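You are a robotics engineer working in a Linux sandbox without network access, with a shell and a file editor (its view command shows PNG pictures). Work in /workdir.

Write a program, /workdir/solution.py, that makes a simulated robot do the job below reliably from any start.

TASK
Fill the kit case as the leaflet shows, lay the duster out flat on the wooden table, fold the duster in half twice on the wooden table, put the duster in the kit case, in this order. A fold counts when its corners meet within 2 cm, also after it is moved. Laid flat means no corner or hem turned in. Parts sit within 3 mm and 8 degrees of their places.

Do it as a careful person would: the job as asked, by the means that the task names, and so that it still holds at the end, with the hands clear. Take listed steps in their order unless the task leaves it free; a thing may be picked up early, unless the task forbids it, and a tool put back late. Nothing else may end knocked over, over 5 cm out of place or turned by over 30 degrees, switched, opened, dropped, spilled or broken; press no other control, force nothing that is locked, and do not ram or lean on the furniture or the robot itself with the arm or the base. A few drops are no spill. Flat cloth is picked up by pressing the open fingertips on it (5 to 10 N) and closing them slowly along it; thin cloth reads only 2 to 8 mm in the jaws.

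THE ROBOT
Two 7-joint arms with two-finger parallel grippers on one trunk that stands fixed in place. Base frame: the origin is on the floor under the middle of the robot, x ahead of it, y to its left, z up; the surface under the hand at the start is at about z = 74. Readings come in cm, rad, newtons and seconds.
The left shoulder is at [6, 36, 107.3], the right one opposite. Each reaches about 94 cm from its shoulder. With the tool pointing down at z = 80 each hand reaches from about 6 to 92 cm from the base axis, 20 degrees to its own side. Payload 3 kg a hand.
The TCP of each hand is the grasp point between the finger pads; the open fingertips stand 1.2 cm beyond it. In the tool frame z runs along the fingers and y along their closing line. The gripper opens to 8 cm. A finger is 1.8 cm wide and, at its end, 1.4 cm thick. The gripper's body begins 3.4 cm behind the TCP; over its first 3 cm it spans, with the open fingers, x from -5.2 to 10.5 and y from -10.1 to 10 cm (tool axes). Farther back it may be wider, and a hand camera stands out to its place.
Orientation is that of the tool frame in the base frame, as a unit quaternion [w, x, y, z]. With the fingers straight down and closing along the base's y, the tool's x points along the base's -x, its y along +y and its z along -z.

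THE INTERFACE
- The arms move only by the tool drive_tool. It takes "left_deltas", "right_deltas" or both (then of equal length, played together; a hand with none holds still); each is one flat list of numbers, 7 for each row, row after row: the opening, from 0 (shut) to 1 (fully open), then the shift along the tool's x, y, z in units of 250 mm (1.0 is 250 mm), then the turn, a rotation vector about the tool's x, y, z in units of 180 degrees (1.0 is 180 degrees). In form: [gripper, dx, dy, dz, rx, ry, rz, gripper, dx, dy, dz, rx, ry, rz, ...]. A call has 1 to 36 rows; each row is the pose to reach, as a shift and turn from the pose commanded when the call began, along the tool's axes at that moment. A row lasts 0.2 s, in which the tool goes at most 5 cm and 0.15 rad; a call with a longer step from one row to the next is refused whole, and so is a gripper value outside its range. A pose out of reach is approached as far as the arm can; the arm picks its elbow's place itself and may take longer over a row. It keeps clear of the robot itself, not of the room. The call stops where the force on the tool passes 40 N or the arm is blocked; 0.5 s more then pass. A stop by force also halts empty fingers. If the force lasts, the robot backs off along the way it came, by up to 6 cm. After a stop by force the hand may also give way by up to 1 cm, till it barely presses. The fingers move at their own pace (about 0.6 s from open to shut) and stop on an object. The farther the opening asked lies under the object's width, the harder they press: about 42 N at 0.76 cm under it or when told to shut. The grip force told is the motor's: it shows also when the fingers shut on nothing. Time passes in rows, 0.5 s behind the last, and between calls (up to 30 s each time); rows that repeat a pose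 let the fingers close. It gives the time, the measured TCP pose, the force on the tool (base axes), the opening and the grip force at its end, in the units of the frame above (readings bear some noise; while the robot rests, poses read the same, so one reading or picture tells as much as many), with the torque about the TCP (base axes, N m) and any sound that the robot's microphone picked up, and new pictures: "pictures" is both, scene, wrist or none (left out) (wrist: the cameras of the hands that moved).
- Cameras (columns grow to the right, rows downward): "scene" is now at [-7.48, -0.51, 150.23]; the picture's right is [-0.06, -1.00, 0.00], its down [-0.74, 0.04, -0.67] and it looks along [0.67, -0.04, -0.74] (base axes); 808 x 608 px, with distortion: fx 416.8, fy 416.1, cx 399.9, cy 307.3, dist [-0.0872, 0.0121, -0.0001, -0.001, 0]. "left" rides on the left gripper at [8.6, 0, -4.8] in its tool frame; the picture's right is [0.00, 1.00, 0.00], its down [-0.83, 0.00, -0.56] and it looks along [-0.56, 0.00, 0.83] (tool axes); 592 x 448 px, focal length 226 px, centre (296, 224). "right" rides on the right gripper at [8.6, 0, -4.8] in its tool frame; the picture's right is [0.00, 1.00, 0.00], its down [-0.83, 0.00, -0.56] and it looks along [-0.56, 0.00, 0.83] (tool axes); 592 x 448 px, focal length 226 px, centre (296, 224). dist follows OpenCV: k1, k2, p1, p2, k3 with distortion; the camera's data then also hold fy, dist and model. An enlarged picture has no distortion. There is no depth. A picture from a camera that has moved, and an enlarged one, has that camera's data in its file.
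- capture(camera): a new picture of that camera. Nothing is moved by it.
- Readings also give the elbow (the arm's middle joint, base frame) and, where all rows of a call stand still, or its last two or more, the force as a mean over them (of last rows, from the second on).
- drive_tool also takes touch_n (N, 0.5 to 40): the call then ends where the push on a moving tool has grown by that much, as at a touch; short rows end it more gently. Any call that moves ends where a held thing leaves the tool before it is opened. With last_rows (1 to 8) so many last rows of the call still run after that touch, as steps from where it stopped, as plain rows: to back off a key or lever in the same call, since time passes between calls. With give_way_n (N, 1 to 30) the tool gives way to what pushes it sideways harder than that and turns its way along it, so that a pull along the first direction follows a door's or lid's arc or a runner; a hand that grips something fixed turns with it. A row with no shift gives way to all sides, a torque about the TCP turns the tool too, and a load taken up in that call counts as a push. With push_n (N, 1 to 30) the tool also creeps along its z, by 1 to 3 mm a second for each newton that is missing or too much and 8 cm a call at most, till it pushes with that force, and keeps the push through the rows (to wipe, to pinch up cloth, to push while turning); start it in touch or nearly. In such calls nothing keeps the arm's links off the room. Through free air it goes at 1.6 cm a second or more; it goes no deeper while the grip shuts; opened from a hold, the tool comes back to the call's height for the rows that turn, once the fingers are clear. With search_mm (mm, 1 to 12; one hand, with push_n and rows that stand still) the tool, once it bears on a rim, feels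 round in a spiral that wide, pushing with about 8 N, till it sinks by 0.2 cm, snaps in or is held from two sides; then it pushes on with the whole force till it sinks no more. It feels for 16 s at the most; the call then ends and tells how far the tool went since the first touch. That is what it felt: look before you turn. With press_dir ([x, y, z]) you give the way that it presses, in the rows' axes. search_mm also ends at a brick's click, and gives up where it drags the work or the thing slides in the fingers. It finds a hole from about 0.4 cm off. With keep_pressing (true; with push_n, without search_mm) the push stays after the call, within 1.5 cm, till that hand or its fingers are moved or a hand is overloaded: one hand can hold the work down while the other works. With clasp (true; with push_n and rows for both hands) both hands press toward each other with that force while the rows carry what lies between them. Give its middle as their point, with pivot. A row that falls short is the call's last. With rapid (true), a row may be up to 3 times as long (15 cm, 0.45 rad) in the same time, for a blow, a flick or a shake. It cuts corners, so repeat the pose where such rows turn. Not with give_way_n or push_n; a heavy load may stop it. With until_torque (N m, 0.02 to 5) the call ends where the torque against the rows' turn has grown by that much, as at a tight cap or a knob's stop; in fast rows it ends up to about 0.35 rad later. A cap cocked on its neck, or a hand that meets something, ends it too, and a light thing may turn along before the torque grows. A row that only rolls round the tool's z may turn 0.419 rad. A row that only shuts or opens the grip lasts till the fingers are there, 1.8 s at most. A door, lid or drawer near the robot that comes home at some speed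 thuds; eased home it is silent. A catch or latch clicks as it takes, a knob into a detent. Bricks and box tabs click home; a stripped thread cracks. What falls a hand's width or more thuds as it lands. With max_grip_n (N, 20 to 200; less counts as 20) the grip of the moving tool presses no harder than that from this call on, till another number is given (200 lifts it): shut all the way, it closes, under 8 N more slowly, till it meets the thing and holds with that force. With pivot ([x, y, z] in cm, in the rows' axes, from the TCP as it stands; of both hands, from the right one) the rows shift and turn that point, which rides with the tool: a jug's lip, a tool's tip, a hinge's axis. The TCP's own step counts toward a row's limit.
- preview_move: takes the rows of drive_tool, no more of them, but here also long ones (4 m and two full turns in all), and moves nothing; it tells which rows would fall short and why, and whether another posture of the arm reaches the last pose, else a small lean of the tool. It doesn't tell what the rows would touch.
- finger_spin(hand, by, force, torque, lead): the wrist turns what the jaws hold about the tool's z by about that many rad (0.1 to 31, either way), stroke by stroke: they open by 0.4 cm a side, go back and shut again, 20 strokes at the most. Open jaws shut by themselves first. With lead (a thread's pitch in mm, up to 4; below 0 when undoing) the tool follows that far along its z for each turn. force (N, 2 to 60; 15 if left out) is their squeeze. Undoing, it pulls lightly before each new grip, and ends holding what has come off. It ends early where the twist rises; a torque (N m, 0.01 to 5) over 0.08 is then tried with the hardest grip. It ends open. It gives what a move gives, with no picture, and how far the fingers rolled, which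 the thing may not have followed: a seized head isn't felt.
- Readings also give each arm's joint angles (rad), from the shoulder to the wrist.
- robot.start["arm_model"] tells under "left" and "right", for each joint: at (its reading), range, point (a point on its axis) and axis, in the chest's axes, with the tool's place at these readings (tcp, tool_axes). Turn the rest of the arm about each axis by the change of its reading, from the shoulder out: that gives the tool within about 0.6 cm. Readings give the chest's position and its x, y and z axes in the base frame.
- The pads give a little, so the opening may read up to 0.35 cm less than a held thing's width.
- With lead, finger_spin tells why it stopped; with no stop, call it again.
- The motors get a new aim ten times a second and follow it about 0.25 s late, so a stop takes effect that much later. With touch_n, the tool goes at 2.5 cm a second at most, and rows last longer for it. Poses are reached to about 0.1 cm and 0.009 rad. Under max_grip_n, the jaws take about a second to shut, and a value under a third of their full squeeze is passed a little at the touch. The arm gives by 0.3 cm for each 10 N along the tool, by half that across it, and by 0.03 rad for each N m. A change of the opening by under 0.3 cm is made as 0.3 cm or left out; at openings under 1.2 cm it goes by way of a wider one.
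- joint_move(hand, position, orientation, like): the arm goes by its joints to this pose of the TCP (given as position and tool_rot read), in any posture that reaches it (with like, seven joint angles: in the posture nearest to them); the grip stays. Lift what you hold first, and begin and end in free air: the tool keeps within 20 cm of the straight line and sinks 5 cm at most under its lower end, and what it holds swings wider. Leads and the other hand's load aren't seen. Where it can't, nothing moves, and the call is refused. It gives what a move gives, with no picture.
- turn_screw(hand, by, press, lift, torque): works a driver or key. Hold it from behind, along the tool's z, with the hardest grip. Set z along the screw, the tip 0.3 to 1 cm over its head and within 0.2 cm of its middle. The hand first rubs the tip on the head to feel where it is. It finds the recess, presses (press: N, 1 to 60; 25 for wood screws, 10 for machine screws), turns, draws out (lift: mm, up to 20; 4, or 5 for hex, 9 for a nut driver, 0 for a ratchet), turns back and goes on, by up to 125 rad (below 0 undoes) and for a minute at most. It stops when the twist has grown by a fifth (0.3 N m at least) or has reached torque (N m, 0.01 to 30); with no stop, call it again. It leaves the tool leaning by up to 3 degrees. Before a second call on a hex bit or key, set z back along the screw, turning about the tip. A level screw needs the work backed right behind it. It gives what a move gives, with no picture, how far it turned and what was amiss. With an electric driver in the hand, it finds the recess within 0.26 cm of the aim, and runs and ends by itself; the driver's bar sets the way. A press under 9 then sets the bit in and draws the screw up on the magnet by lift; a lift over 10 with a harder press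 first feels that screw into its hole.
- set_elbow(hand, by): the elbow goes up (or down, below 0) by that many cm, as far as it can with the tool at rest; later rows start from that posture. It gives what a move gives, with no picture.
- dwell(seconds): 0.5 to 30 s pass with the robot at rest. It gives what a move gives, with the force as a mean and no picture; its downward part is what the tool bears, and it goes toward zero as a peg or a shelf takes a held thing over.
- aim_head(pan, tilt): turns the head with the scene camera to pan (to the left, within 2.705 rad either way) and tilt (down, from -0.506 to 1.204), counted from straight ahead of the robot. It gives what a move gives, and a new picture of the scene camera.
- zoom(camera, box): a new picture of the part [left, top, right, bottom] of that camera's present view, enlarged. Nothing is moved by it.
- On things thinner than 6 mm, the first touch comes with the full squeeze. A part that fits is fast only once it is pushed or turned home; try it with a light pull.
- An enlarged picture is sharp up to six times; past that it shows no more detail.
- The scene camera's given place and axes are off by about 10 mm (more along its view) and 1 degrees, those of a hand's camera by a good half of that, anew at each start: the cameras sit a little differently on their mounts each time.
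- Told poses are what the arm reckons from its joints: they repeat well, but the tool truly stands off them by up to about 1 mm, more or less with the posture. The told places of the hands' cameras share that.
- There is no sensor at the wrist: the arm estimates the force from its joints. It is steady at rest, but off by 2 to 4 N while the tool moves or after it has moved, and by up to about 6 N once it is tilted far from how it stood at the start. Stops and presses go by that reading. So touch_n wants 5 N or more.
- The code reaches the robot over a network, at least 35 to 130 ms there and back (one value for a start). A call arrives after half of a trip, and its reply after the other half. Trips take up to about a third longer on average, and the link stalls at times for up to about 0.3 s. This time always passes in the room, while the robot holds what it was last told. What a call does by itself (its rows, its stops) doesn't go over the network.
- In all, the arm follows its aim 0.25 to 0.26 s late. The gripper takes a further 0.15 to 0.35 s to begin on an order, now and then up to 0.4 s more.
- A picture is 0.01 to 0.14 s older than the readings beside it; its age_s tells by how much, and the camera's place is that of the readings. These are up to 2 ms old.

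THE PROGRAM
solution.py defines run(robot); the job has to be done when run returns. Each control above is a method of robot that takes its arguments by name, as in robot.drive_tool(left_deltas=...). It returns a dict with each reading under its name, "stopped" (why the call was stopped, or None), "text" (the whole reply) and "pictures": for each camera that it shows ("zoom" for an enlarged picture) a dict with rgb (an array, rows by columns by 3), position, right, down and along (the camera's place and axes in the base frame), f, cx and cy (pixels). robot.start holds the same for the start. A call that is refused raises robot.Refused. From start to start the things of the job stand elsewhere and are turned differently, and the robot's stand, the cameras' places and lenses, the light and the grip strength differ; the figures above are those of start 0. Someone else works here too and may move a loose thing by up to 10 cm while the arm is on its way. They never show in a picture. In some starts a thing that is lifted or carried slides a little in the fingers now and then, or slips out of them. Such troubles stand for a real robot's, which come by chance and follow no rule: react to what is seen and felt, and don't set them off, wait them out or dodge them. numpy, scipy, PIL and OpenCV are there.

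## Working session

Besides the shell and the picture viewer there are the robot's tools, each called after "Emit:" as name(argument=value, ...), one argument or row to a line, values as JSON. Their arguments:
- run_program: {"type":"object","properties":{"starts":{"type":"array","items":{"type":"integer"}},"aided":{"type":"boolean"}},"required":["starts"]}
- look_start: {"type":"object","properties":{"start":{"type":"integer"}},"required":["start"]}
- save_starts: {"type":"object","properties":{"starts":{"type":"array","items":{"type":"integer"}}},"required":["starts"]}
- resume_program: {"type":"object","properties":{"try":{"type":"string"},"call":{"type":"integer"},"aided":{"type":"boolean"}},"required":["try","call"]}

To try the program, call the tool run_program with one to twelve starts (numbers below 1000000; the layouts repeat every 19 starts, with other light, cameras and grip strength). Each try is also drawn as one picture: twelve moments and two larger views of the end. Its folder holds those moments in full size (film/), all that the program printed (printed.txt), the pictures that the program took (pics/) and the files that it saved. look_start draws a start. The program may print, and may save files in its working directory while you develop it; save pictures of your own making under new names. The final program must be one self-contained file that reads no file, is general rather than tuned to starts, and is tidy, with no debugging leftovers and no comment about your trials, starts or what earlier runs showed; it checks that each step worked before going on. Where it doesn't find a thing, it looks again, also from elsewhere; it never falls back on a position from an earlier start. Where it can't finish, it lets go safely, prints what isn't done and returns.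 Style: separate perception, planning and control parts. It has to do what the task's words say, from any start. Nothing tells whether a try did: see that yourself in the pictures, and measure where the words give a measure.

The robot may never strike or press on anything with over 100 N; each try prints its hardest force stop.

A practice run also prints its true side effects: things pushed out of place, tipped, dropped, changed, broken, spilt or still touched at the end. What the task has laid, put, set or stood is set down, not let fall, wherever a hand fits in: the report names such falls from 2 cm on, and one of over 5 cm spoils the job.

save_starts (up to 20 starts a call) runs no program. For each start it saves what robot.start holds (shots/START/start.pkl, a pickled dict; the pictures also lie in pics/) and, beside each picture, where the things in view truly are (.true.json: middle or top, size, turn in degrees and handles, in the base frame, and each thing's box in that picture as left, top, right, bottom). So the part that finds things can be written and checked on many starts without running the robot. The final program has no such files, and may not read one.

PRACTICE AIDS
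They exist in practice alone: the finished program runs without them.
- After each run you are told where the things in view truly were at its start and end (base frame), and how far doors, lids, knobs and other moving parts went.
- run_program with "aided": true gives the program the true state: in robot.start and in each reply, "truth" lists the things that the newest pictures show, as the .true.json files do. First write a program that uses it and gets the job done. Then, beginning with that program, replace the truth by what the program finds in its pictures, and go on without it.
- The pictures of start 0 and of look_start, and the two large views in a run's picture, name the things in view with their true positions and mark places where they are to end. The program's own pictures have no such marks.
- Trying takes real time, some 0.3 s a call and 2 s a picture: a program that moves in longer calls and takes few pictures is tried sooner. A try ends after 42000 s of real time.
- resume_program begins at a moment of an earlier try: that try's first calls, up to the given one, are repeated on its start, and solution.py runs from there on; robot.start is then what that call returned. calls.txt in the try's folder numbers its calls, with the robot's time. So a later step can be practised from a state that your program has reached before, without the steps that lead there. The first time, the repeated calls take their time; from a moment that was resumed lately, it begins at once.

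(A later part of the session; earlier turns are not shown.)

```bash
cd /workdir; wc -l src/*.py; cat src/p_duster.py
```

```text
   110 src/a_geometry.py
   120 src/b_pictures.py
   171 src/c_case.py
    83 src/d_table.py
   131 src/e_sheet.py
   193 src/f_parts.py
   204 src/g_room.py
   525 src/h_plan_duster.py
   149 src/i_plan_kit.py
   175 src/k_arms.py
   136 src/m_place.py
   193 src/n_kit.py
   388 src/p_duster.py
    13 src/z_run.py
  2591 total


class DusterWork:
    """Lays the duster flat, folds it twice and puts it in the case."""
    HOLDING = 0.08                   # the least opening that shows cloth between the pads
    LAYER = 0.108                    # what each flat layer adds to it

    def __init__(self, place):
        self.place, self.arms, self.eyes, self.table = place, place.arms, place.eyes, place.table
        self.planner = DusterPlanner(place.table, place.case)
        self.arms.obstacles = self.planner.obstacles
        self.seen_at = self.table.left - 26
        self.trailing = 0.0          # 1 if the far hem trailed when the duster was last laid, -1 if the near
        self.slack = 0.0             # how much of its length that lay had to leave in wrinkles
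        self.side = None             # the side that the hem lay on by which it was last laid
        self.overhangs = False       # whether so much of it hangs over the table's edge that it may slide off

    # ---- looking

    def sheet_in(self, picture, z, counts=lambda places: True):
        """The outline at height z of that part of the duster which `counts`."""
        table = self.table
        plan = Plan(picture, (table.front - 5, table.right), (table.back, table.left), z, 0.125)
        plan.seen &= counts(plan.places)
        on_case = np.all(np.abs(self.place.case.local(plan.places)) < CASE_HALF + 1, axis=-1)
        return Sheet(plan, np.where(on_case, 0.3, 0.2))

    def find_case(self):
        """Measures the case anew, since it may have been moved; False if it can't be seen."""
        place = self.place
        place.make_room_for("right")
        found = any(place.remeasure_case(picture, []) for picture in place.case_views())
        self.planner = DusterPlanner(self.table, place.case)
        self.arms.obstacles = self.planner.obstacles
        return found

    def take_view(self):
        """Takes a hand right above where the duster was seen, and the other aside; returns the first."""
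        table = self.table
        hand = "left" if self.seen_at > self.planner.case_side else "right"
        view = pulled_into_reach(hand, Pose((table.front + 15, max(self.seen_at, table.right + 22), 116), 0, 20))
        aside = Pose((table.front + 4, np.clip(view.position[1] - 42, table.right + 20, -25), 110))
        step = {"left": view, "right": aside} if hand == "left" else {"left": self.place.park("left"), "right": view}
        if not self.place.go(step, opening=FULL_OPENING):
            return None
        for tangled in filter(self.arms.is_tangled, HANDS):
            self.arms.untangle(tangled, step[tangled])
        return hand

    def look(self, z=TABLE_Z + 0.2):
        """The duster's outline at height z, seen from right above it."""
        elsewhere = [self.place.case.middle[1], self.planner.lane - 10, self.planner.lane + 30]
        for _ in range(8):
            hand = self.take_view()
            picture = hand and self.eyes.look(hand)
            sheet = picture and self.sheet_in(picture, z)
            if not (sheet and sheet.found):
                self.seen_at = elsewhere.pop() if elsewhere else self.seen_at
            elif abs(sheet.middle[1] - self.seen_at) > 12:
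                self.seen_at = sheet.middle[1]
            else:
                outline = np.c_[sheet.outline, np.full(len(sheet.outline), z)]
                closer = self.sheet_in(self.eyes.enlarge(hand, picture, outline, 2.0), z)
                self.overhangs = np.sum(sheet.outline[:, 0] < self.table.front + 0.3) * OUTLINE_STEP > 12
                return closer if closer.found else sheet
        raise Unfinished("the duster can't be found")

    # ---- taking and letting go

    def holds(self, hand):
        return self.arms.opening[hand] == 0 and self.arms.width(hand) > self.HOLDING

    def press(self, rows, openings, push, **options):
        """Drives through short steps with the fingertips pressed down; True unless that is stopped."""
        down = np.mean([-UP @ pose.axes for pose in rows[0].values()], axis=0)
        return self.arms.send(rows, openings, push_n=push, press_dir=down.tolist(), **options)

    def press_shut(self, pinches, more):
        """Presses the open fingertips on the cloth and closes them along it."""
        now = self.arms.poses(pinches)
        shares = (1, 1, 1, 1, 0.85, 0.7, 0.55, 0.4, 0.2, 0, 0)
        rows = [{hand: pose.shifted(pose.axes[:, 1] * 0.03 * (k % 2)) for hand, pose in now.items()}
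                for k in range(len(shares))]
        openings = [{hand: pinch.opening * share for hand, pinch in pinches.items()} for share in shares]
        if not self.press(rows, openings, max(pinch.push for pinch in pinches.values()) + more, max_grip_n=30):
            self.arms.jaws(pinches, 0.0)

    def sweep_shut(self, hands):
        """Lowers the open fingertips till they touch, and closes them without pressing."""
        for hand in hands:
            self.arms.shift([hand], UP * -1.1, pace=0.12, touch_n=5)
        self.arms.jaws(hands, 0.0, 4, max_grip_n=200)

    def pinch(self, pinches, more=0.0):
        """Pinches the cloth; False if the hands can't get there."""
        start = {hand: pose.shifted(UP * 0.55) for hand, pose in poses_of(pinches).items()}
        if not self.place.approach(start, {hand: pinch.opening for hand, pinch in pinches.items()}):
            self.planner.refused += poses_of(pinches).items()
            return False
        pressed = {hand: pinch for hand, pinch in pinches.items() if pinch.push}
        if pressed:
            self.press_shut(pressed, more)
        swept = [hand for hand, pinch in pinches.items() if not pinch.push]
        if swept:
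            self.sweep_shut(swept)
        self.arms.shift(pinches, UP * 0.6, max_grip_n=200)
        return True

    def take(self, pinches):
        """Pinches up the cloth, once more with a hand that comes up empty; True if all hands hold it."""
        if len(pinches) == 1 and not any(map(self.holds, HANDS)):
            self.place.make_room_for(*pinches)
        if self.pinch(pinches):
            empty = {hand: pinch for hand, pinch in pinches.items() if not self.holds(hand)}
            if not empty or (self.pinch(empty, 3.0) and all(self.holds(hand) for hand in pinches)):
                self.planner.refused = []
                return True
        self.set_down()
        return False

    def release(self, hands, opening=7.0):
        self.arms.jaws(hands, opening)
        self.arms.rise(hands, 82, pace=2.5)

    def carry(self, steps, pace):
        """Takes the duster through steps; if that fails, sets it down."""
        if all(map(self.holds, steps[0])) and self.arms.move(*steps, pace=pace) and all(map(self.holds, steps[-1])):
            return True
        self.set_down()
        return False

    def set_down(self):
        """Lets the duster go on the table: where it is, if it has hardly left it, else on a free spot."""
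        arms, holding = self.arms, [hand for hand in HANDS if self.holds(hand)]
        spot, poses = np.array([self.table.front + 18, self.planner.lane + 5]), arms.poses(holding)
        if holding and not self.overhangs and all(
                pose.position[2] < 83 and self.table.holds(pose.position, 2)
                and pose.position[1] > self.planner.case_side + 3 for pose in poses.values()):
            arms.move(landed(poses), pace=2.0)
        elif len(holding) == 2:
            pair = Pair(poses)
            arms.move(*pair.swing(spot, 92, 92), pair.step(spot, PINCH_Z + 1.5), pace=2.5)
        elif holding:
            self.place.make_room_for(*holding)
            arms.rise(holding, 100)
            arms.move(*({hand: leaned_into_reach(hand, Pose(at(spot, z), WRIST_MIDDLE[hand])) for hand in holding}
                        for z in (105, PINCH_Z + 3)), pace=2.5)
        self.release(HANDS)
        self.seen_at = spot[1]

    # ---- laying flat

    def drag_out(self, sheet, tips):
        """Hangs the duster from the first tip in reach and draws it along the table.

        Returns where that tip ends, if the duster was drawn out in full.
        """
        for hand, tip in itertools.product(HANDS, tips):
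            pinches = cheapest(self.planner.pinches(hand, sheet, tip))
            if pinches:
                break
        else:
            raise Unfinished("the duster lies out of reach")
        steps = self.planner.drag(hand)
        up = leaned_into_reach(hand, pinches[0].pose.raised_to(92 if hand == "left" else 112))
        if not (self.take({hand: pinches[0]}) and self.carry([{hand: up}], 3.5) and self.carry(steps[:1], 3.5)
                and self.carry(steps[1:], 2.5)):
            return None
        head = self.arms.pose(hand).position[:2]
        self.release([hand], 4.0)
        self.seen_at, self.trailing, self.side = head[1] - 18, 0.0, None
        return head if hand == "left" else None

    def spread(self, plan):
        arms = self.arms
        if all(self.take(pinches) and self.carry(steps, 3.5) for pinches, steps in plan.takes()):
            arms.move(plan.stretched(), pace=0.4, touch_n=6)
            if self.carry(plan.lay(Pair(arms.poses()).span - 0.9), 2.0):
                self.release(HANDS)
                self.seen_at, self.trailing, self.slack = plan.lane, -plan.way, plan.slack

    def likely_hems(self, sheet, most):
        """The pairs of tips to lay the duster by, the best first.

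        While it lies doubled, its near and far side take turns. Once it is nearly open,
        it is turned the same way from one lay to the next, so that each corner gets to trail.
        """
        if sheet.area < 900:
            costs = {0: 0.0, 2: 0.3, 1: 1.8, -1: 1.8}
            costs[0 if self.trailing < 0 else 2] += 0.7 * abs(self.trailing)
        else:
            costs = {0: 0.0, 2: 3.0, 1: 0.5, -1: 0.5}
            if self.side in (-1, 0, 1):
                costs.update({-self.side: 1.5, 0: 2.5})
        return cheapest((cost + costs[side_of(a, b)], (a, b)) for cost, a, b in hems(sheet, self.trailing) if cost < most)

    def lay_by_hem(self, sheet, most):
        """Lays the duster by its likeliest hem, after sliding that within good reach; False if there is none."""
        for tips in self.likely_hems(sheet, most)[:3]:
            strokes = self.planner.fetches(sheet, tips)
            if strokes is None:
                continue
            for hand, press, shift in filter(None, strokes):
                self.stroke({hand: press}, {hand: shift})
            if any(strokes):
                sheet = self.look()
                tips = [sheet.tip_near(tip.place + (stroke[2][:2] if stroke else 0)) for tip, stroke in zip(tips, strokes)]
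            plan = dist(*(tip.place for tip in tips)) > 15 and (
                self.planner.spread(sheet, *tips, True, 0.0) or self.planner.spread(sheet, *tips, True))
            if plan:
                self.spread(plan)
                self.side = side_of(*tips)
            return True
        return False

    def stroke(self, presses, shifts, turn=0.0):
        """Presses fingertips on the cloth, and slides and turns them with it."""
        if len(presses) == 1:
            self.place.make_room_for(*presses)
        openings = {hand: press.opening for hand, press in presses.items()}
        if self.place.approach({hand: pose.shifted(UP * 0.9) for hand, pose in poses_of(presses).items()}, openings, 81):
            now, longest = self.arms.poses(presses), max(map(np.linalg.norm, shifts.values()))
            shares = np.r_[np.zeros(5), np.linspace(0, 1, min(3 + int(max(longest / 0.7, abs(turn) / 2)), 30)), 1]
            self.press([{hand: pose.shifted(shifts[hand] * share).turned(UP, turn * share) for hand, pose in now.items()}
                        for share in shares], [openings] * len(shares), max(press.push for press in presses.values()))
            self.arms.rise(presses, 81, pace=2.0)

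    def smooth(self, sheet):
        """Draws the corners of a nearly flat duster out, two at a time."""
        for presses, shifts in self.planner.smoothing(sheet):
            self.stroke(presses, shifts)
        self.trailing = 0.0

    def open_kite(self, sheet, head):
        """Lays the duster by the tip that it was drawn out by, and a point of its flank; False if it can't."""
        tip = sheet.tip_near(head)
        plan = self.planner.spread(sheet, tip, kite_flank(sheet, tip), False)
        if plan:
            self.spread(plan)
        return bool(plan)

    def is_slack(self, sheet, before):
        """Whether smoothing is worth while, after it gave these areas."""
        least = min(before[-1] + 15, 1060) if before else 930 - 30 * self.slack
        return len(before) < 2 and sheet.area > least and sheet.bluntness() < 2.2

    def lay_flat(self):
        """Draws the duster out, lays it by its hems and smooths it; returns the plan for its first fold."""
        head, best, idle, near, smoothed = None, 0.0, 0, 0, []
        for _ in range(80):
            sheet = self.look()
            near += sheet.area > 1030
            if sheet.area > 1060 and sheet.shortfall() < min(0.65 + 0.03 * near, 1.0):
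                plan = self.planner.first_fold(sheet.quadrilateral(), self.trailing)
                if plan:
                    return plan
            if self.is_slack(sheet, smoothed):
                self.smooth(sheet)
                smoothed.append(sheet.area)
                continue
            best, idle = (sheet.area, 0) if sheet.area > best + 40 else (best, idle + 1)
            smoothed, self.slack = [], 0.0
            if head is not None:
                laid = self.lay_by_hem(sheet, -1.2) or self.open_kite(sheet, head)
            else:
                laid = sheet.area > 300 and idle < (7 if sheet.area > 800 else 3) and self.lay_by_hem(sheet, 1.2)
            tips = likely_corners(sheet)[:4] + [sheet.tip_at(sheet.outline[:, 0].argmin())]
            if head is not None:
                tips.sort(key=lambda tip: -dist(tip.place, head))
            head = None
            if not laid:
                head, best, idle = self.drag_out(sheet, tips), 0.0, 0
        raise Unfinished("the duster won't lie flat")

    # ---- folding

    def slide_to_edge(self, sheet, is_neat, plan_slide):
        """Draws the folded duster along the table till a corner overhangs; returns its corners then, or None."""
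        for _ in range(5):
            corners = sheet.quadrilateral()
            slide = plan_slide(corners) if is_neat(sheet) else ()
            if not slide:
                return corners if slide is None else None
            self.stroke(*slide)
            sheet = self.look()
        return None

    def scoop(self, plan):
        """Closes the jaws on an overhanging corner; False if the hand can't get there."""
        arms, (above, *way) = self.arms, plan.way_in()
        self.place.make_room_for(plan.hand)
        if not (self.place.go(above, opening=FULL_OPENING) and arms.can_reach(way)):
            return False
        if arms.move(way[0], pace=0.5, touch_n=10) and arms.move(*way[1:], pace=0.7):
            arms.play(plan.closing())
            return True
        arms.move(way[0], above, pace=1.5)
        return False

    def layers(self, hand):
        """How many layers of cloth lie between the pads."""
        return round(self.arms.width(hand) / self.LAYER)

    def first_fold(self, plan):
        """Lays the flat duster down doubled, and pushes its crease over."""
        self.trailing, self.side = 0.0, 2
        if self.take(plan.pinches) and self.carry(plan.lift(), 2.2) and self.carry(plan.lay(), 1.6):
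            self.arms.play(plan.push_over())
            self.seen_at = plan.centre[1]

    def take_end(self, corners):
        """Takes the right end of the duster, folded once, in both hands; returns the plan for it, or None."""
        plan = next((plan for plan in self.planner.turnovers(corners) if self.scoop(plan.scoop)), None)
        if plan is None:
            return None
        if self.layers("left") == 2 and any(
                self.pinch({"right": plan.pinch}, more) and self.holds("right") for more in (0.0, 3.0)):
            return plan
        self.release(["right"])
        self.arms.play(plan.scoop.undoing())
        return None

    def aim(self, plan):
        """Looks where the end that stays lies now; False if it isn't there."""
        end = np.array([at(corner - plan.along * back, TABLE_Z) for corner in (plan.near, plan.far) for back in (0, 8)])
        sheet = self.sheet_in(self.eyes.enlarge("left", self.eyes.look("left"), end, 4.0), TABLE_Z + 0.3,
                              lambda places: (plan.near - places) @ plan.along < 9)
        if not sheet.found:
            return False
        _, far, near, _ = sheet.quadrilateral()
        if dist(near, plan.near) > 5 or abs(dist(near, far) - HALF_FOLD) > 2:
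            return False
        plan.aim_at(near, near + unit(far - near) * HALF_FOLD)
        return True

    def second_fold(self):
        """Carries one end of the duster, folded once, over on to the other; True if it gets there."""
        for _ in range(2):
            corners = self.slide_to_edge(self.look(), Sheet.is_half, self.planner.slide_half)
            plan = None if corners is None else self.take_end(corners)
            if plan or corners is None:
                break
        if not (plan and self.carry(plan.rise(), 1.6)):
            return False
        if not self.aim(plan):
            self.set_down()
            return False
        if not self.carry(plan.fall(), 1.2):
            return False
        self.arms.play(plan.letting_go("right"))
        self.place.make_room_for("left")
        self.arms.play(plan.letting_go("left"))
        self.seen_at = plan.near[1] - 9
        return True

    # ---- putting it away

    def stow(self):
        """Takes the folded duster by its corners and lays it in the tray; True if it gets there."""
        self.find_case()
        for _ in range(2):
            corners = self.slide_to_edge(self.look(), Sheet.is_quarter, self.planner.slide_quarter)
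            plan = None if corners is None else next(filter(self.scoop, self.planner.scoops(corners)), None)
            if plan is None:
                return False
            if self.layers("right") >= 4:
                break
            self.arms.play(plan.undoing())
        else:
            return False
        over, *lay = self.planner.stow(plan)
        if not (self.carry(plan.lift() + [over], 2.0) and self.carry(lay, 1.4)):
            return False
        return self.arms.play(self.planner.leave(plan))

    def is_stowed(self):
        self.find_case()
        self.seen_at = self.place.case.middle[1]
        return self.planner.is_stowed(self.look(TRAY_Z + 0.4))

    def run(self):
        """Goes through the steps, and begins anew from the flat duster where one of them goes wrong."""
        for _ in range(12):
            self.find_case()
            self.first_fold(self.lay_flat())
            if self.second_fold() and self.stow() and self.is_stowed():
                return
        raise Unfinished("the duster won't stay folded")
```

```bash
cd /workdir; cat src/h_plan_duster.py
```

```text
PINCH_Z = TABLE_Z + FINGERTIP + 0.2
HALF_FOLD = DUSTER_SIDE / 2


def tipped(point, *angles):
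    """The pose in which the middle between the fingertips is at a point."""
    return Pose(point - Pose((0, 0, 0), *angles).place([0, 0, FINGERTIP]), *angles)


class Pinch:
    """Where open fingertips close on the cloth: pressed on it, or with no `push`, from either side of it."""

    def __init__(self, site, yaw, pitch, opening, push=7.0, floor=TABLE_Z):
        self.pose = resting(tipped(at(site, floor), yaw, pitch), opening, floor + 0.15)
        self.opening, self.push = opening, push

    def shifted(self, shift):
        other = copy.copy(self)
        other.pose = self.pose.shifted(shift)
        return other

    def fingertips(self):
        """The corners of the two fingertips' ends."""
        half = self.opening / 2
        return self.pose.place([[[x, side * y, FINGERTIP] for x in (-0.9, 0.9) for y in (half, half + 1.4)]
                                for side in (-1, 1)])


def poses_of(pinches):
    return {hand: pinch.pose for hand, pinch in pinches.items()}


class Pair:
    """Two hands that hold the duster between them, and move as one."""

    def __init__(self, step):
        across = (step["left"].position - step["right"].position)[:2]
        self.middle = (step["left"].position + step["right"].position)[:2] / 2
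        self.span = float(np.linalg.norm(across))
        self.turn = wrap(bearing(across) - 90)
        self.angles = {hand: unwound(hand, step[hand]).angles - [self.turn, 0, 0] for hand in HANDS}

    def splayed(self, angle, lean):
        """The pair whose jaws close at this angle to the held edge, mirroring each other, and lean toward the robot."""
        pair = copy.copy(self)
        yaws = {hand: yaw - wrap(yaw - SIDE[hand] * angle, 180) for hand, (yaw, _, _) in self.angles.items()}
        pair.angles = {hand: np.array([yaw, *-lean * heading(yaw)]) for hand, yaw in yaws.items()}
        return pair

    def step(self, middle, z, span=None, turn=0.0):
        half = heading(90 + turn) * (self.span if span is None else span) / 2
        return {hand: leaned_into_reach(hand, Pose(at(middle + SIDE[hand] * half, z),
                                                   *self.angles[hand] + [turn, 0, 0]))
                for hand in HANDS}

    def can_turn(self, middle, turn=0.0):
        """Whether both wrists get to this turn without unwinding."""
        return all(abs(self.angles[hand][0] + turn - WRIST_MIDDLE[hand]
                       - bearing(pose.position - SHOULDER[hand])) < 150
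                   for hand, pose in self.step(middle, 100, None, turn).items())

    def swing(self, middle, low, high, turn=0.0):
        """Steps that lift the duster straight up to `low`, then carry and turn it on the way up."""
        return [self.step(self.middle + (middle - self.middle) * share, low + (high - low) * share ** 0.7,
                          None, self.turn + (turn - self.turn) * share) for share in np.linspace(0, 1, 6)]


def landed(step):
    """The step with the hands so low that their fingers can just open."""
    return {hand: resting(pose, 7.0, TABLE_Z + 0.45) for hand, pose in step.items()}


class Spread:
    """A plan to hold the duster up taut by two tips, and to draw it down on the table.

    The hands start to lift it from the step `held`, and lay it through the (x, z) of `path`.
    That leaves `slack` cm of its length in wrinkles.
    """

    def __init__(self, pinches, held, pair, lane, path, slack):
        self.pinches, self.held, self.pair = pinches, held, pair
        self.lane, self.path, self.slack = lane, path, slack
        self.way = np.sign(path[-1][0] - path[0][0])
        self.hang = np.array([min(path[0][0], path[-1][0]) + (16 if self.way > 0 else 12), lane])

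    def lift(self):
        return Pair(self.held).swing(self.hang, 90, self.path[0][1])

    def takes(self):
        """(pinches, steps that follow them): a hand that has to make room for the other comes first."""
        early = {hand: pinch for hand, pinch in self.pinches.items() if self.held[hand] is not pinch.pose}
        late = {hand: pinch for hand, pinch in self.pinches.items() if hand not in early}
        return [({hand: pinch}, [{hand: pinch.pose.shifted(UP * 4)}, {hand: self.held[hand]}])
                for hand, pinch in early.items()] + [(late, self.lift())]

    def stretched(self):
        return Pair(self.held).step(self.hang, self.path[0][1], min(Pair(poses_of(self.pinches)).span + 16, 44))

    def lay(self, span):
        places = [*self.path[:-2], *np.linspace(*self.path[-2:], 4)]
        steps = [self.pair.step((x, self.lane + max(span - 31, 0) / 2), z, span) for x, z in places]
        return steps[:-1] + [landed(steps[-1])]


class Fold:
    """A plan to lift the flat duster by its middle line, and to lay it down doubled round `centre`.

    The hanging halves are drawn in over the table's front edge, which brushes both backward.
    """
    OPENING = 5.5

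    def __init__(self, pinches, front, centre):
        self.pinches, self.front, self.centre = pinches, front, centre
        self.pair, self.length = Pair(poses_of(pinches)), HALF_FOLD - self.OPENING / 2

    def step(self, x, z):
        return self.pair.step(np.array([x, self.centre[1]]), z)

    def lift(self):
        z = PINCH_Z + self.length + 3.2
        return self.pair.swing(np.array([self.front + 5, self.centre[1]]), z, z) + [self.step(self.front - 2, z)]

    def lay(self):
        z, end = PINCH_Z + self.length - 3.5, self.centre[0] + self.length - HALF_FOLD / 2 + 0.7
        places = [(self.front - 2, z), *np.linspace((self.front + 9, z), (end, PINCH_Z + 0.9), 6)[:-1]]
        return [self.step(*place) for place in places] + [landed(self.step(end, PINCH_Z))]

    def push_over(self):
        """(step, opening) with which the jaws open on the move, so that the crease falls forward."""
        last = self.lay()[-1]
        return [({hand: pose.shifted([x, 0, up]) for hand, pose in last.items()}, opening)
                for x, up, opening in (*np.linspace((0, 0, 0), (4.5, 0.1, 3), 7)[1:],
                                       *np.linspace((4.5, 0.1, 3), (5.5, 5, 3), 5)[1:])]


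def slant_of(corners):
    """How far the folded duster with these corners is turned from lying square to the table's edge."""
    return bearing(corners[:2].sum(0) - corners[2:].sum(0) - perp(corners[1:3].sum(0) - corners[::3].sum(0)))


class Scoop:
    """A plan to take the folded duster by a corner that hangs over the table's front edge.

    The fingers point along the bearing `way`, and down. One of them comes up under the
    corner, and the other closes down on it.
    """
    OVERHANG, BITE, ROLL = 2.8, 2.9, 38

    def __init__(self, hand, front, corner, slant, way):
        self.hand, self.side = hand, np.sign(way)
        self.attitude = Pose((0, 0, 0), way - 90 * self.side, 0, self.ROLL * self.side)
        x = front - 0.35 - 0.9 * abs(heading(way)[1])
        self.entry = at(corner + heading(slant) * (x - corner[0]), TABLE_Z)
        self.held = self.entry[:2] + [0, self.side * self.BITE]      # the duster's point at the fingertips
        self.pitch = slant - 45 - way        # the hand's pitch when the diagonal of a square hangs plumb

    def step(self, under, up, opening=FULL_OPENING):
        """The step in which the lower fingertip is so far under the corner, and so far above the table."""
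        fingertip = self.attitude.place([0, -self.side * opening / 2, FINGERTIP])
        return {self.hand: self.attitude.moved_to(self.entry + [0, self.side * under, up] - fingertip)}

    def way_in(self):
        return [self.step(*place) for place in ((-3, 6), (-3, -3), (1.7, -3), (2.0, -1.2), (self.BITE, 0.6))]

    def closing(self):
        """(step, opening) with which the jaws shut, while the lower finger keeps its place under the cloth."""
        return [(self.step(self.BITE, 0.6 + (FULL_OPENING - opening) * 0.15, max(opening, 0.6)), opening)
                for opening in (*np.linspace(FULL_OPENING, 0.6, 9)[1:], 0.0)]

    def undoing(self):
        """(step, opening) with which the jaws lay the corner back, and leave it."""
        return self.closing()[-2::-1] + [(self.step(*place), FULL_OPENING) for place in ((1, 0), (-3, 0), (-3, 6))]

    def lift(self):
        """Steps that peel a square off the table along its diagonal."""
        start, inward = self.closing()[-1][0][self.hand].position, at(heading(-45), 0)
        return [{self.hand: leaned_into_reach(self.hand, Pose(start + inward * along + UP * up, 45, pitch, roll))}
                for along, up, pitch, roll in ((2, 5, self.pitch / 2, -30), (7, 13, self.pitch, -15),
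                                               (14, 26, self.pitch, 0))]


class Turnover:
    """A plan to carry the right end of the duster, folded once, over on to its left end.

    The left hand scoops its two corners, and the right hand pinches the end of the crease.
    The hands lean away from each other, since one arm has to pass behind the other.
    """
    # share of the way, height, the left hand's pitch and roll, the right hand's lean
    RISE = ((0.06, 3.5, -14, 30, 18), (0.2, 8, -20, 18, 22), (0.38, 11.8, -14, 8, 26), (0.5, 12.4, -8, 2, 27))
    FALL = ((0.6, 10.6, -2, -5, 27), (0.73, 7.8, 2, -14, 27), (0.88, 3.4, 2, -23, 24), (0.97, 0.8, 0, -25, 20),
            (1.0, 0.0, 0, -25, 19))

    def __init__(self, front, corners, way):
        slant = slant_of(corners)
        inward, along = heading(slant), heading(slant + 90)
        self.scoop = Scoop("left", front, corners[3], slant, way)
        self.pinch = Pinch(corners[0] + along * 2.2 - inward * 1.55, slant + 180, -16, 5.0, 9.0)
        self.bite = np.array([inward, along]) @ (self.scoop.held - corners[3])
        self.starts = [pose.place([0, 0, FINGERTIP]) for pose in (self.scoop.closing()[-1][0]["left"], self.pinch.pose)]
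        self.aim_at(corners[2], corners[1])

    def aim_at(self, near, far):
        """Sets the places of the two corners of the end that stays."""
        self.near, self.far, self.slant = near, far, bearing(far - near)
        inward, self.along = heading(self.slant), heading(self.slant + 90)
        self.ends = [at(near + inward * (self.bite[0] - 0.35) - self.along * (self.bite[1] - 0.25), TABLE_Z + 1.7),
                     at(far - inward * 2.4 - self.along * 3.8, TABLE_Z + 1.9)]

    def step(self, share, up, pitch, roll, lean):
        left, right = (start + (end - start) * share + UP * up for start, end in zip(self.starts, self.ends))
        return {"left": tipped(left, self.slant * min(2 * share, 1) - 0.85 * roll, pitch, roll),
                "right": leaned_into_reach("right", tipped(right, self.slant + 180, -lean))}

    def rise(self):
        return [self.step(*row) for row in self.RISE]

    def fall(self):
        return [self.step(*row) for row in self.FALL]

    def letting_go(self, hand):
        """(step, opening) with which a hand's rear finger lays over what the jaws have held upright."""
        length, up, roll = (3.5, 1.2, 0) if hand == "left" else (6.0, 0.5, -15)
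        pose = self.fall()[-1][hand]
        moves = [(share, up * share) for share in np.linspace(0, 1, 3 + int(length))[1:]]
        moves += [(1, up + more) for more in (1, 2, 3.5)]
        return [({hand: tipped(pose.place([0, 0, FINGERTIP]) + at(self.along * length * share, z),
                               *pose.angles + [0, 0, roll * share])}, min(length * share, 3.0)) for share, z in moves]


def hems(sheet, trailing):
    """(cost, tip, tip) of the stretches of the outline that may be hems, counter-clockwise.

    The duster's own corners stand far out and are pointed. Those that trailed when it was
    last laid (`trailing` is 1 for the far side, -1 for the near) lie most openly.
    """
    ends = [sheet.tip_at(tip.index + way * int(run / OUTLINE_STEP - 3))
            for tip in sheet.tips if tip.crisp for way, run in zip((-1, 1), tip.runs)]
    ends = [end for end in ends if dist(end.place, sheet.tip_near(end.place).place) > 4]
    found = []
    for a, b in itertools.permutations(sheet.tips + ends, 2):
        length, count = dist(a.place, b.place), (b.index - a.index) % len(sheet.outline)
        if 19 < length < DUSTER_SIDE + 2.5 and count < len(sheet.outline) / 2:
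            doubt = sum(np.clip(tip.angle - 92, 0, 50) / 21 - dist(tip.place, sheet.middle) / 6 - 0.25 * tip.crisp
                        for tip in (a, b))
            trailed = max(trailing * (tip.place - sheet.middle)[0] for tip in (a, b))
            too_long = max(length - DUSTER_SIDE - (sheet.area > 850), 0)
            found.append((5.5 + doubt + 3.7 * too_long - trailed / 36, a, b))
    return found


def side_of(a, b):
    """Where the hem from tip a to tip b lies: 0 on the far side, 1 left, -1 right, 2 next to the robot."""
    facing = wrap(bearing(b.place - a.place) - 90)
    return 2 if abs(facing) > 125 else int(np.sign(facing)) * int(abs(facing) > 45)


def likely_corners(sheet):
    """The tips: first those that stand out like the duster's own corners and lie near the robot."""
    return cheapest((max(tip.angle, 90) - 40 * tip.crisp - 4 * np.clip(min(tip.runs), 10, 20)
                     - 2 * dist(tip.place, sheet.middle) + tip.place[0], tip) for tip in sheet.tips)


def kite_flank(sheet, head):
    """The point on the side of the trailing end, after the duster was dragged by `head`."""
    spokes = sheet.outline - head.place
    reach = np.linalg.norm(spokes, axis=1)
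    aside = np.abs(spokes @ perp(unit(spokes[reach.argmax()])))
    return sheet.tip_at(int(np.where(reach > min(DUSTER_SIDE, reach.max() - 3), aside, -1).argmax()))


class DusterPlanner:
    """Works out where the hands take the duster, and where they lay it down."""

    def __init__(self, table, case):
        self.table, self.case = table, case
        self.obstacles = fixtures(table) + case_solids(case) + [
            Solid.box(case.place([ROW_X, 0], TABLE_Z), [3.0, 10.0, 10.0], about(UP, case.yaw))]
        self.case_side = case.place([CASE_HALF, CASE_HALF * [-1, 1]])[:, 1].max()
        self.lane = max(self.case_side + 20, 0.0)
        # the slant and the y of its right end with which the duster, folded once, suits both arms
        self.strip_slant = -np.clip(56.5 - 1.3 * table.front, 11, 24)
        self.strip_end = max(self.case_side + 4.2 - 0.31 * self.strip_slant, table.front / 5 - 25)
        self.refused = []            # (hand, pose) of pinches that the arms couldn't get to

    def allows(self, pinches):
        """Whether the hands fit at these pinches, with their fingertips on the table."""
        step = poses_of(pinches)
        if any(hand in step and dist(step[hand].position, pose.position) < 2
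               and dist(step[hand].axes, pose.axes) < 0.15 for hand, pose in self.refused):
            return False
        return (all(self.table.holds(pinch.fingertips(), -0.3).all()
                    and is_free(self.obstacles, {hand: pinch.pose}, pinch.opening)
                    for hand, pinch in pinches.items())
                and (len(step) < 2 or min(arms_gap({hand: pose.raised_to(z) for hand, pose in step.items()})
                                          for z in (PINCH_Z, 90)) > 0.6))

    def easiest(self, hand, pinches, shift=np.zeros(3)):
        """(cost, pinch) of the pinch that suits the arm best among those that fit, also when shifted; or None."""
        rated = sorted(((abs(pinch.pose.angles[1]) / 12 + strain(hand, pinch.pose), pinch) for pinch in pinches),
                       key=lambda choice: choice[0])
        return next(((cost, pinch) for cost, pinch in rated if self.allows({hand: pinch})
                     and (not shift.any() or self.allows({hand: pinch.shifted(shift)}))), None)

    def pinches(self, hand, sheet, tip, leeway=5.0):
        """(cost, pinch) of the ways to take a tip from either side of it, at most `leeway` too far inside."""
        depth, opening = np.clip(2.1 / np.tan(np.radians(tip.angle / 2)), 1.3, 3.5), 7.5 if tip.angle < 125 else 5.0
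        choices = []
        for skew, flip in itertools.product((0, -15, 15), (0, 180)):
            aside = 0.55 * np.sign(skew) * np.sin(np.radians(tip.angle))
            for more in np.arange(0, leeway + 0.1, 1.25):
                site = tip.place + tip.inward * (depth + more) - perp(tip.inward) * aside
                choice = self.easiest(hand, (Pinch(site, bearing(tip.inward) + skew + flip, pitch, opening,
                                                   floor=self.case.floor(site)) for pitch in (0, -12, 12, -24, 24)))
                if choice:
                    cost = abs(skew) / 8 + 2 * more + choice[0] + (wrist_turn(hand, choice[1].pose) / 150) ** 2
                    choices.append((cost, choice[1]))
                    break
        for _, pinch in choices:
            if max(sheet.depth(corners).max() for corners in pinch.fingertips()) < 0.25:
                pinch.push = 0.0
        return choices

    def drag(self, hand):
        """Steps that hang the duster from one hand and draw it out along the table, to the left."""
        x, y = max(self.table.front + 16, 46), np.clip(self.case_side + 10, -16, self.table.left - 52)
        places = ((x, y, 123), (x, y + 3, 118), (x, y + 24, 94), (x, y + 45, PINCH_Z + 1))
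        if hand == "right":
            places = ((x - 4, self.lane - 5, 116), (x, self.lane, 100), (x, self.lane + 12, PINCH_Z + 2))
        return [{hand: leaned_into_reach(hand, Pose(place, WRIST_MIDDLE[hand]))} for place in places]

    def holding(self, pinches, may_swing):
        """The step from which both hands lift the duster, or None.

        Where the arms would be in each other's way, the far hand first swings its tip aside.
        """
        step = poses_of(pinches)
        near, far = sorted(HANDS, key=lambda hand: step[hand].position[0])
        pair = Pair(step)
        for swing in np.sign(pair.turn) * np.array([0, -25, -45, -60] if may_swing and abs(pair.turn) > 40 else [0]):
            held = dict(step)
            if swing:
                spoke = heading(bearing(step[far].position - step[near].position) + swing) * min(pair.span + 1, 25)
                held[far] = leaned_into_reach(far, Pose(at(step[near].position[:2] + spoke, PINCH_Z + 6),
                                                        *step[far].angles + [swing, 0, 0]))
            if is_free(self.obstacles, {far: held[far]}) and all(
                    arms_gap(step, 2.5) > 0.6 for step in (held, *Pair(held).swing(pair.middle, 90, 100)[:3])):
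                return held
        return None

    def spread(self, sheet, a, b, is_hem, leeway=5.0):
        """The best plan to spread the duster from two tips, or None.

        A hem is laid with the same face up, since turning it over twists its corners. Where that
        allows, it is drawn away from the robot, so that the table's edge wipes the trailing hem open.
        """
        away = is_hem and side_of(a, b) != 2
        tips = (b, a) if away or b.place[1] > a.place[1] else (a, b)
        turn, across = wrap(bearing(tips[0].place - tips[1].place) - 90), perp(unit(b.place - a.place))
        options = cheapest((first + second + sum(abs(wrap(pinch.pose.yaw - turn)) for pinch in (left, right)) / 120,
                            {"left": left, "right": right}) for (first, left), (second, right) in itertools.product(
                                *(self.pinches(hand, sheet, tip, leeway) for hand, tip in zip(HANDS, tips))))
        options = (pinches for pinches in options if Pair(poses_of(pinches)).can_turn((self.table.front + 14, self.lane)))
        for pinches in itertools.islice(options, 8):
            held, inset = self.holding(pinches, away), abs((Pair(poses_of(pinches)).middle - a.place) @ across)
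            plan = held and self.fit_spread(pinches, held, away, np.clip(inset, 1.2, 3.0), is_hem)
            if plan:
                return plan
        return None

    def path(self, lane, away, inset, is_hem, slack):
        """The (x, z) through which the hands lay the duster between the table's edge and the leaflet."""
        front, back = self.table.front, self.table.clear_to(lane - 19, lane + 19) - 0.7
        margin = np.clip(back - front - DUSTER_SIDE - 0.5, 1.7, 3.5) if is_hem else 9.0
        length = DUSTER_SIDE - inset
        z, first = PINCH_Z + length, min(back, front + 42)
        if away:
            return [(front - 3, z + 3), (front - 3, z - 7), (front + margin + 7.5, z - 7),
                    (front + margin + length - slack, PINCH_Z)]
        return [(first, z + 4), (first - 0.5, z), (first - 4, z - 1.5), (front + margin + inset, PINCH_Z)]

    def fit_spread(self, pinches, held, away, inset, is_hem):
        """The plan that takes the duster from these pinches clear of the room, or None."""
        for slack, (splay, lean), lane in itertools.product(
                (0, 2, 4) if away else (0,), ((45, 0), (25, 0), (25, 12), (0, 0), (0, 12), (0, 22), (60, 0)),
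                self.lane + np.array([0, 5])):
            path = self.path(lane, away, inset, is_hem, slack)
            pair = Pair(poses_of(pinches)).splayed(splay if away else -splay, lean)
            if all(pair.can_turn(np.array([x, lane])) for x, _ in path):
                plan = Spread(pinches, held, pair, lane, path, slack)
                *steps, last = plan.lay(DUSTER_SIDE - 2.5)
                if is_free(self.obstacles, last, 7.0) and all(
                        is_free(self.obstacles, step) for step in steps[:2] + plan.lift()[1::2]):
                    return plan
        return None

    def fetch(self, tip, length):
        """(hand, press, shift) of a stroke that slides a tip so far toward the middle of the work space, or None."""
        shift = at(unit([self.table.front + 16, self.lane] - tip.place) * length, 0)
        hands = sorted(HANDS, key=lambda hand: dist(SHOULDER[hand][:2], tip.place))
        for inside, hand in itertools.product((3.3, 5.5, 8), hands):
            press = self.stroke(hand, tip.place + tip.inward * inside, shift)
            if press:
                return hand, press, shift
        return None

    def fetches(self, sheet, tips):
        """The shortest strokes after which the hem between two tips can be taken well; None if there are none.

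        A tip that needn't move has no stroke.
        """
        strokes = [{0: None, **{length: self.fetch(tip, length) for length in (4.5, 8, 11)}} for tip in tips]
        for lengths in sorted(itertools.product(*strokes), key=sum)[:12]:
            chosen = [options[length] for options, length in zip(strokes, lengths)]
            if all(stroke or not length for stroke, length in zip(chosen, lengths)):
                moved = [tip.shifted(stroke[2][:2] * 0.8) if stroke else tip for tip, stroke in zip(tips, chosen)]
                if self.spread(sheet, *moved, True, 0.0):
                    return chosen
        return None

    def stroke(self, hand, site, shift):
        """The press of shut fingertips on a site, from which they are free to slide by `shift`; or None."""
        for yaws in ((0, 180), (30, -30, 60, -60, 90, -90)):
            choice = self.easiest(hand, (Pinch(site, yaw, pitch, 0.0, 6.0) for yaw in yaws
                                         for pitch in (0, 8, -8, 16, -16)), shift)
            if choice:
                return choice[1]
        return None

    def smoothing(self, sheet):
        """(presses, shifts) that draw the corners of a nearly flat duster out square, two at a time."""
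        corners = sheet.quadrilateral()
        middle = corners.mean(0)
        turn = np.mean([wrap(bearing(corner - middle) - 45, 90) for corner in corners])
        spokes = heading(turn - 45 + 90 * np.arange(4)).T
        tips = np.array([max(corner, sheet.outline[(sheet.outline @ spoke).argmax()], key=spoke.dot)
                         for corner, spoke in zip(corners, spokes)])
        square = spokes * (DUSTER_SIDE + 0.4) / np.sqrt(2)
        back = self.table.clear_to(middle[1] - 19, middle[1] + 19)
        middle[0] = min(max(middle[0], self.table.front + 1 + square[:, 0].max()), back - 1.5 - square[:, 0].max())
        shifts, strokes = middle + square - tips, []
        for way, ends in sorted(((1, [1, 0]), (-1, [2, 3])), key=lambda hem: hem[0] * shifts[hem[1], 0].sum()):
            pulls = {hand: np.array([way * max(way * shifts[k, 0], 0), shifts[k, 1], 0]) for hand, k in zip(HANDS, ends)}
            presses = {hand: self.stroke(hand, tips[k] - spokes[k] * 2.7, pulls[hand]) for hand, k in zip(HANDS, ends)}
            if all(presses.values()) and self.allows(presses):
                strokes.append((presses, pulls))
        return strokes

    def first_fold(self, corners, trailing):
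        """The plan for the flat duster with these corners, or None.

        The middle line is measured from the hem that trailed, since that one lies without slack.
        """
        ends = {}
        for hand, far, near in (("right", *corners[[0, 3]]), ("left", *corners[[1, 2]])):
            slack = np.clip(DUSTER_SIDE - dist(far, near), 0, 1.2)
            ends[hand] = (far + near) / 2 + unit(near - far) * trailing * slack / 2
        across = unit(ends["left"] - ends["right"])
        choices = {hand: self.easiest(hand, (Pinch(end - SIDE[hand] * across * 1.3, bearing(-SIDE[hand] * across),
                                                   pitch, Fold.OPENING) for pitch in (0, 8, 14)))
                   for hand, end in ends.items()}
        pinches = {hand: choice[1] for hand, choice in choices.items() if choice}
        if len(pinches) < 2 or not self.allows(pinches):
            return None
        for x, y in itertools.product((14, 12.5, 16), (0, 3, -3, 6)):
            plan = Fold(pinches, self.table.front, np.array([self.table.front + x, self.strip_end + HALF_FOLD + y]))
            if plan.pair.can_turn(plan.centre) and all(
                    is_free(self.obstacles, step, 3.0) for step in plan.lift()[-2:] + plan.lay()):
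                return plan
        return None

    def slide(self, corners, k, y, slant, sites, opening):
        """(presses, shifts, turn) that slide the folded duster till its k-th corner overhangs at y, with this slant.

        None if it lies so already, and nothing if the hands can't press on their `sites`.
        """
        goal, turn = np.array([self.table.front - Scoop.OVERHANG, y]), slant - slant_of(corners)
        if np.all(np.abs([*(goal - corners[k]), turn]) < [0.5, 2.0, 4.0]):
            return None
        shifts = {hand: at(goal + about(UP, turn)[:2, :2] @ (site - corners[k]) - site, 0) for hand, site in sites.items()}
        choices = {hand: self.easiest(hand, (Pinch(site, slant - turn, pitch, opening, 5.0) for pitch in (0, 8, 16, -8)),
                                      shifts[hand]) for hand, site in sites.items()}
        return ({hand: choice[1] for hand, choice in choices.items()}, shifts, turn) if all(choices.values()) else ()

    def slide_half(self, corners):
        inward, along = heading(slant_of(corners)), heading(slant_of(corners) + 90)
        sites = {"left": corners[2] + inward * 5.5 - along * 4, "right": corners[3] + inward * 5.5 + along * 4}
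        return self.slide(corners, 3, self.strip_end, self.strip_slant, sites, 3.0)

    def slide_quarter(self, corners):
        site = corners.mean(0) - heading(slant_of(corners)) * 2
        return self.slide(corners, 2, np.clip(corners[2, 1], self.case_side + 20, self.strip_end + 26), 0.0, {"left": site}, 6.5)

    def turnovers(self, corners):
        """The plans to fold the duster the second time, the best first."""
        plans = (Turnover(self.table.front, corners, way) for way in (58, 64, 70))
        return [plan for plan in plans if self.allows({"right": plan.pinch})]

    def scoops(self, corners):
        """The plans to take the folded duster by its four overhanging corners, the best first."""
        return [Scoop("right", self.table.front, corners[2], slant_of(corners), way) for way in (-58, -64, -70)]

    def in_tray(self, along, up, pitch, roll, opening=0.0):
        """A step over the tray's diagonal, in which the hand keeps as much of its pitch as it has room for."""
        place = self.case.place(TRAY_MIDDLE + heading(-45) * along, TRAY_Z + up)
        poses = [leaned_into_reach("right", Pose(place, self.case.yaw + 45, less, roll))
                 for less in np.linspace(pitch, 0, 8)]
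        return {"right": max(poses, key=lambda pose: min(clearance(self.obstacles, pose, opening), 0.6))}

    def stow(self, scoop):
        """Steps that lay the hanging duster in the tray, from its far right corner to its near left."""
        return [self.in_tray(along, up, scoop.pitch, roll) for along, up, roll in (
            (9, 28, 0), (9, 22, 0), (3, 17, -8), (-3, 10.5, -15), (-6.8, 5, -15), (-7.2, 2.7, -15))]

    def is_stowed(self, sheet):
        """Whether this is the outline of the duster lying neatly folded on the tray's floor."""
        inside = np.abs(self.case.local(sheet.outline) - TRAY_MIDDLE) < TRAY_HALF + 0.5
        return bool(inside.all()) and sheet.is_quarter()

    def leave(self, scoop):
        """(step, opening) with which the upper finger lays the held corners over, and the hand leaves the tray."""
        places = [*np.linspace((-7.2, 2.7, -15, 0), (-10, 4.4, -10, 4), 7)[1:],
                  *np.linspace((-10, 4.4, -10, 4), (-12, 9, 0, 4), 6)[1:]]
        return [(self.in_tray(along, up, scoop.pitch / 2, roll, opening), opening) for along, up, roll, opening in places]
```

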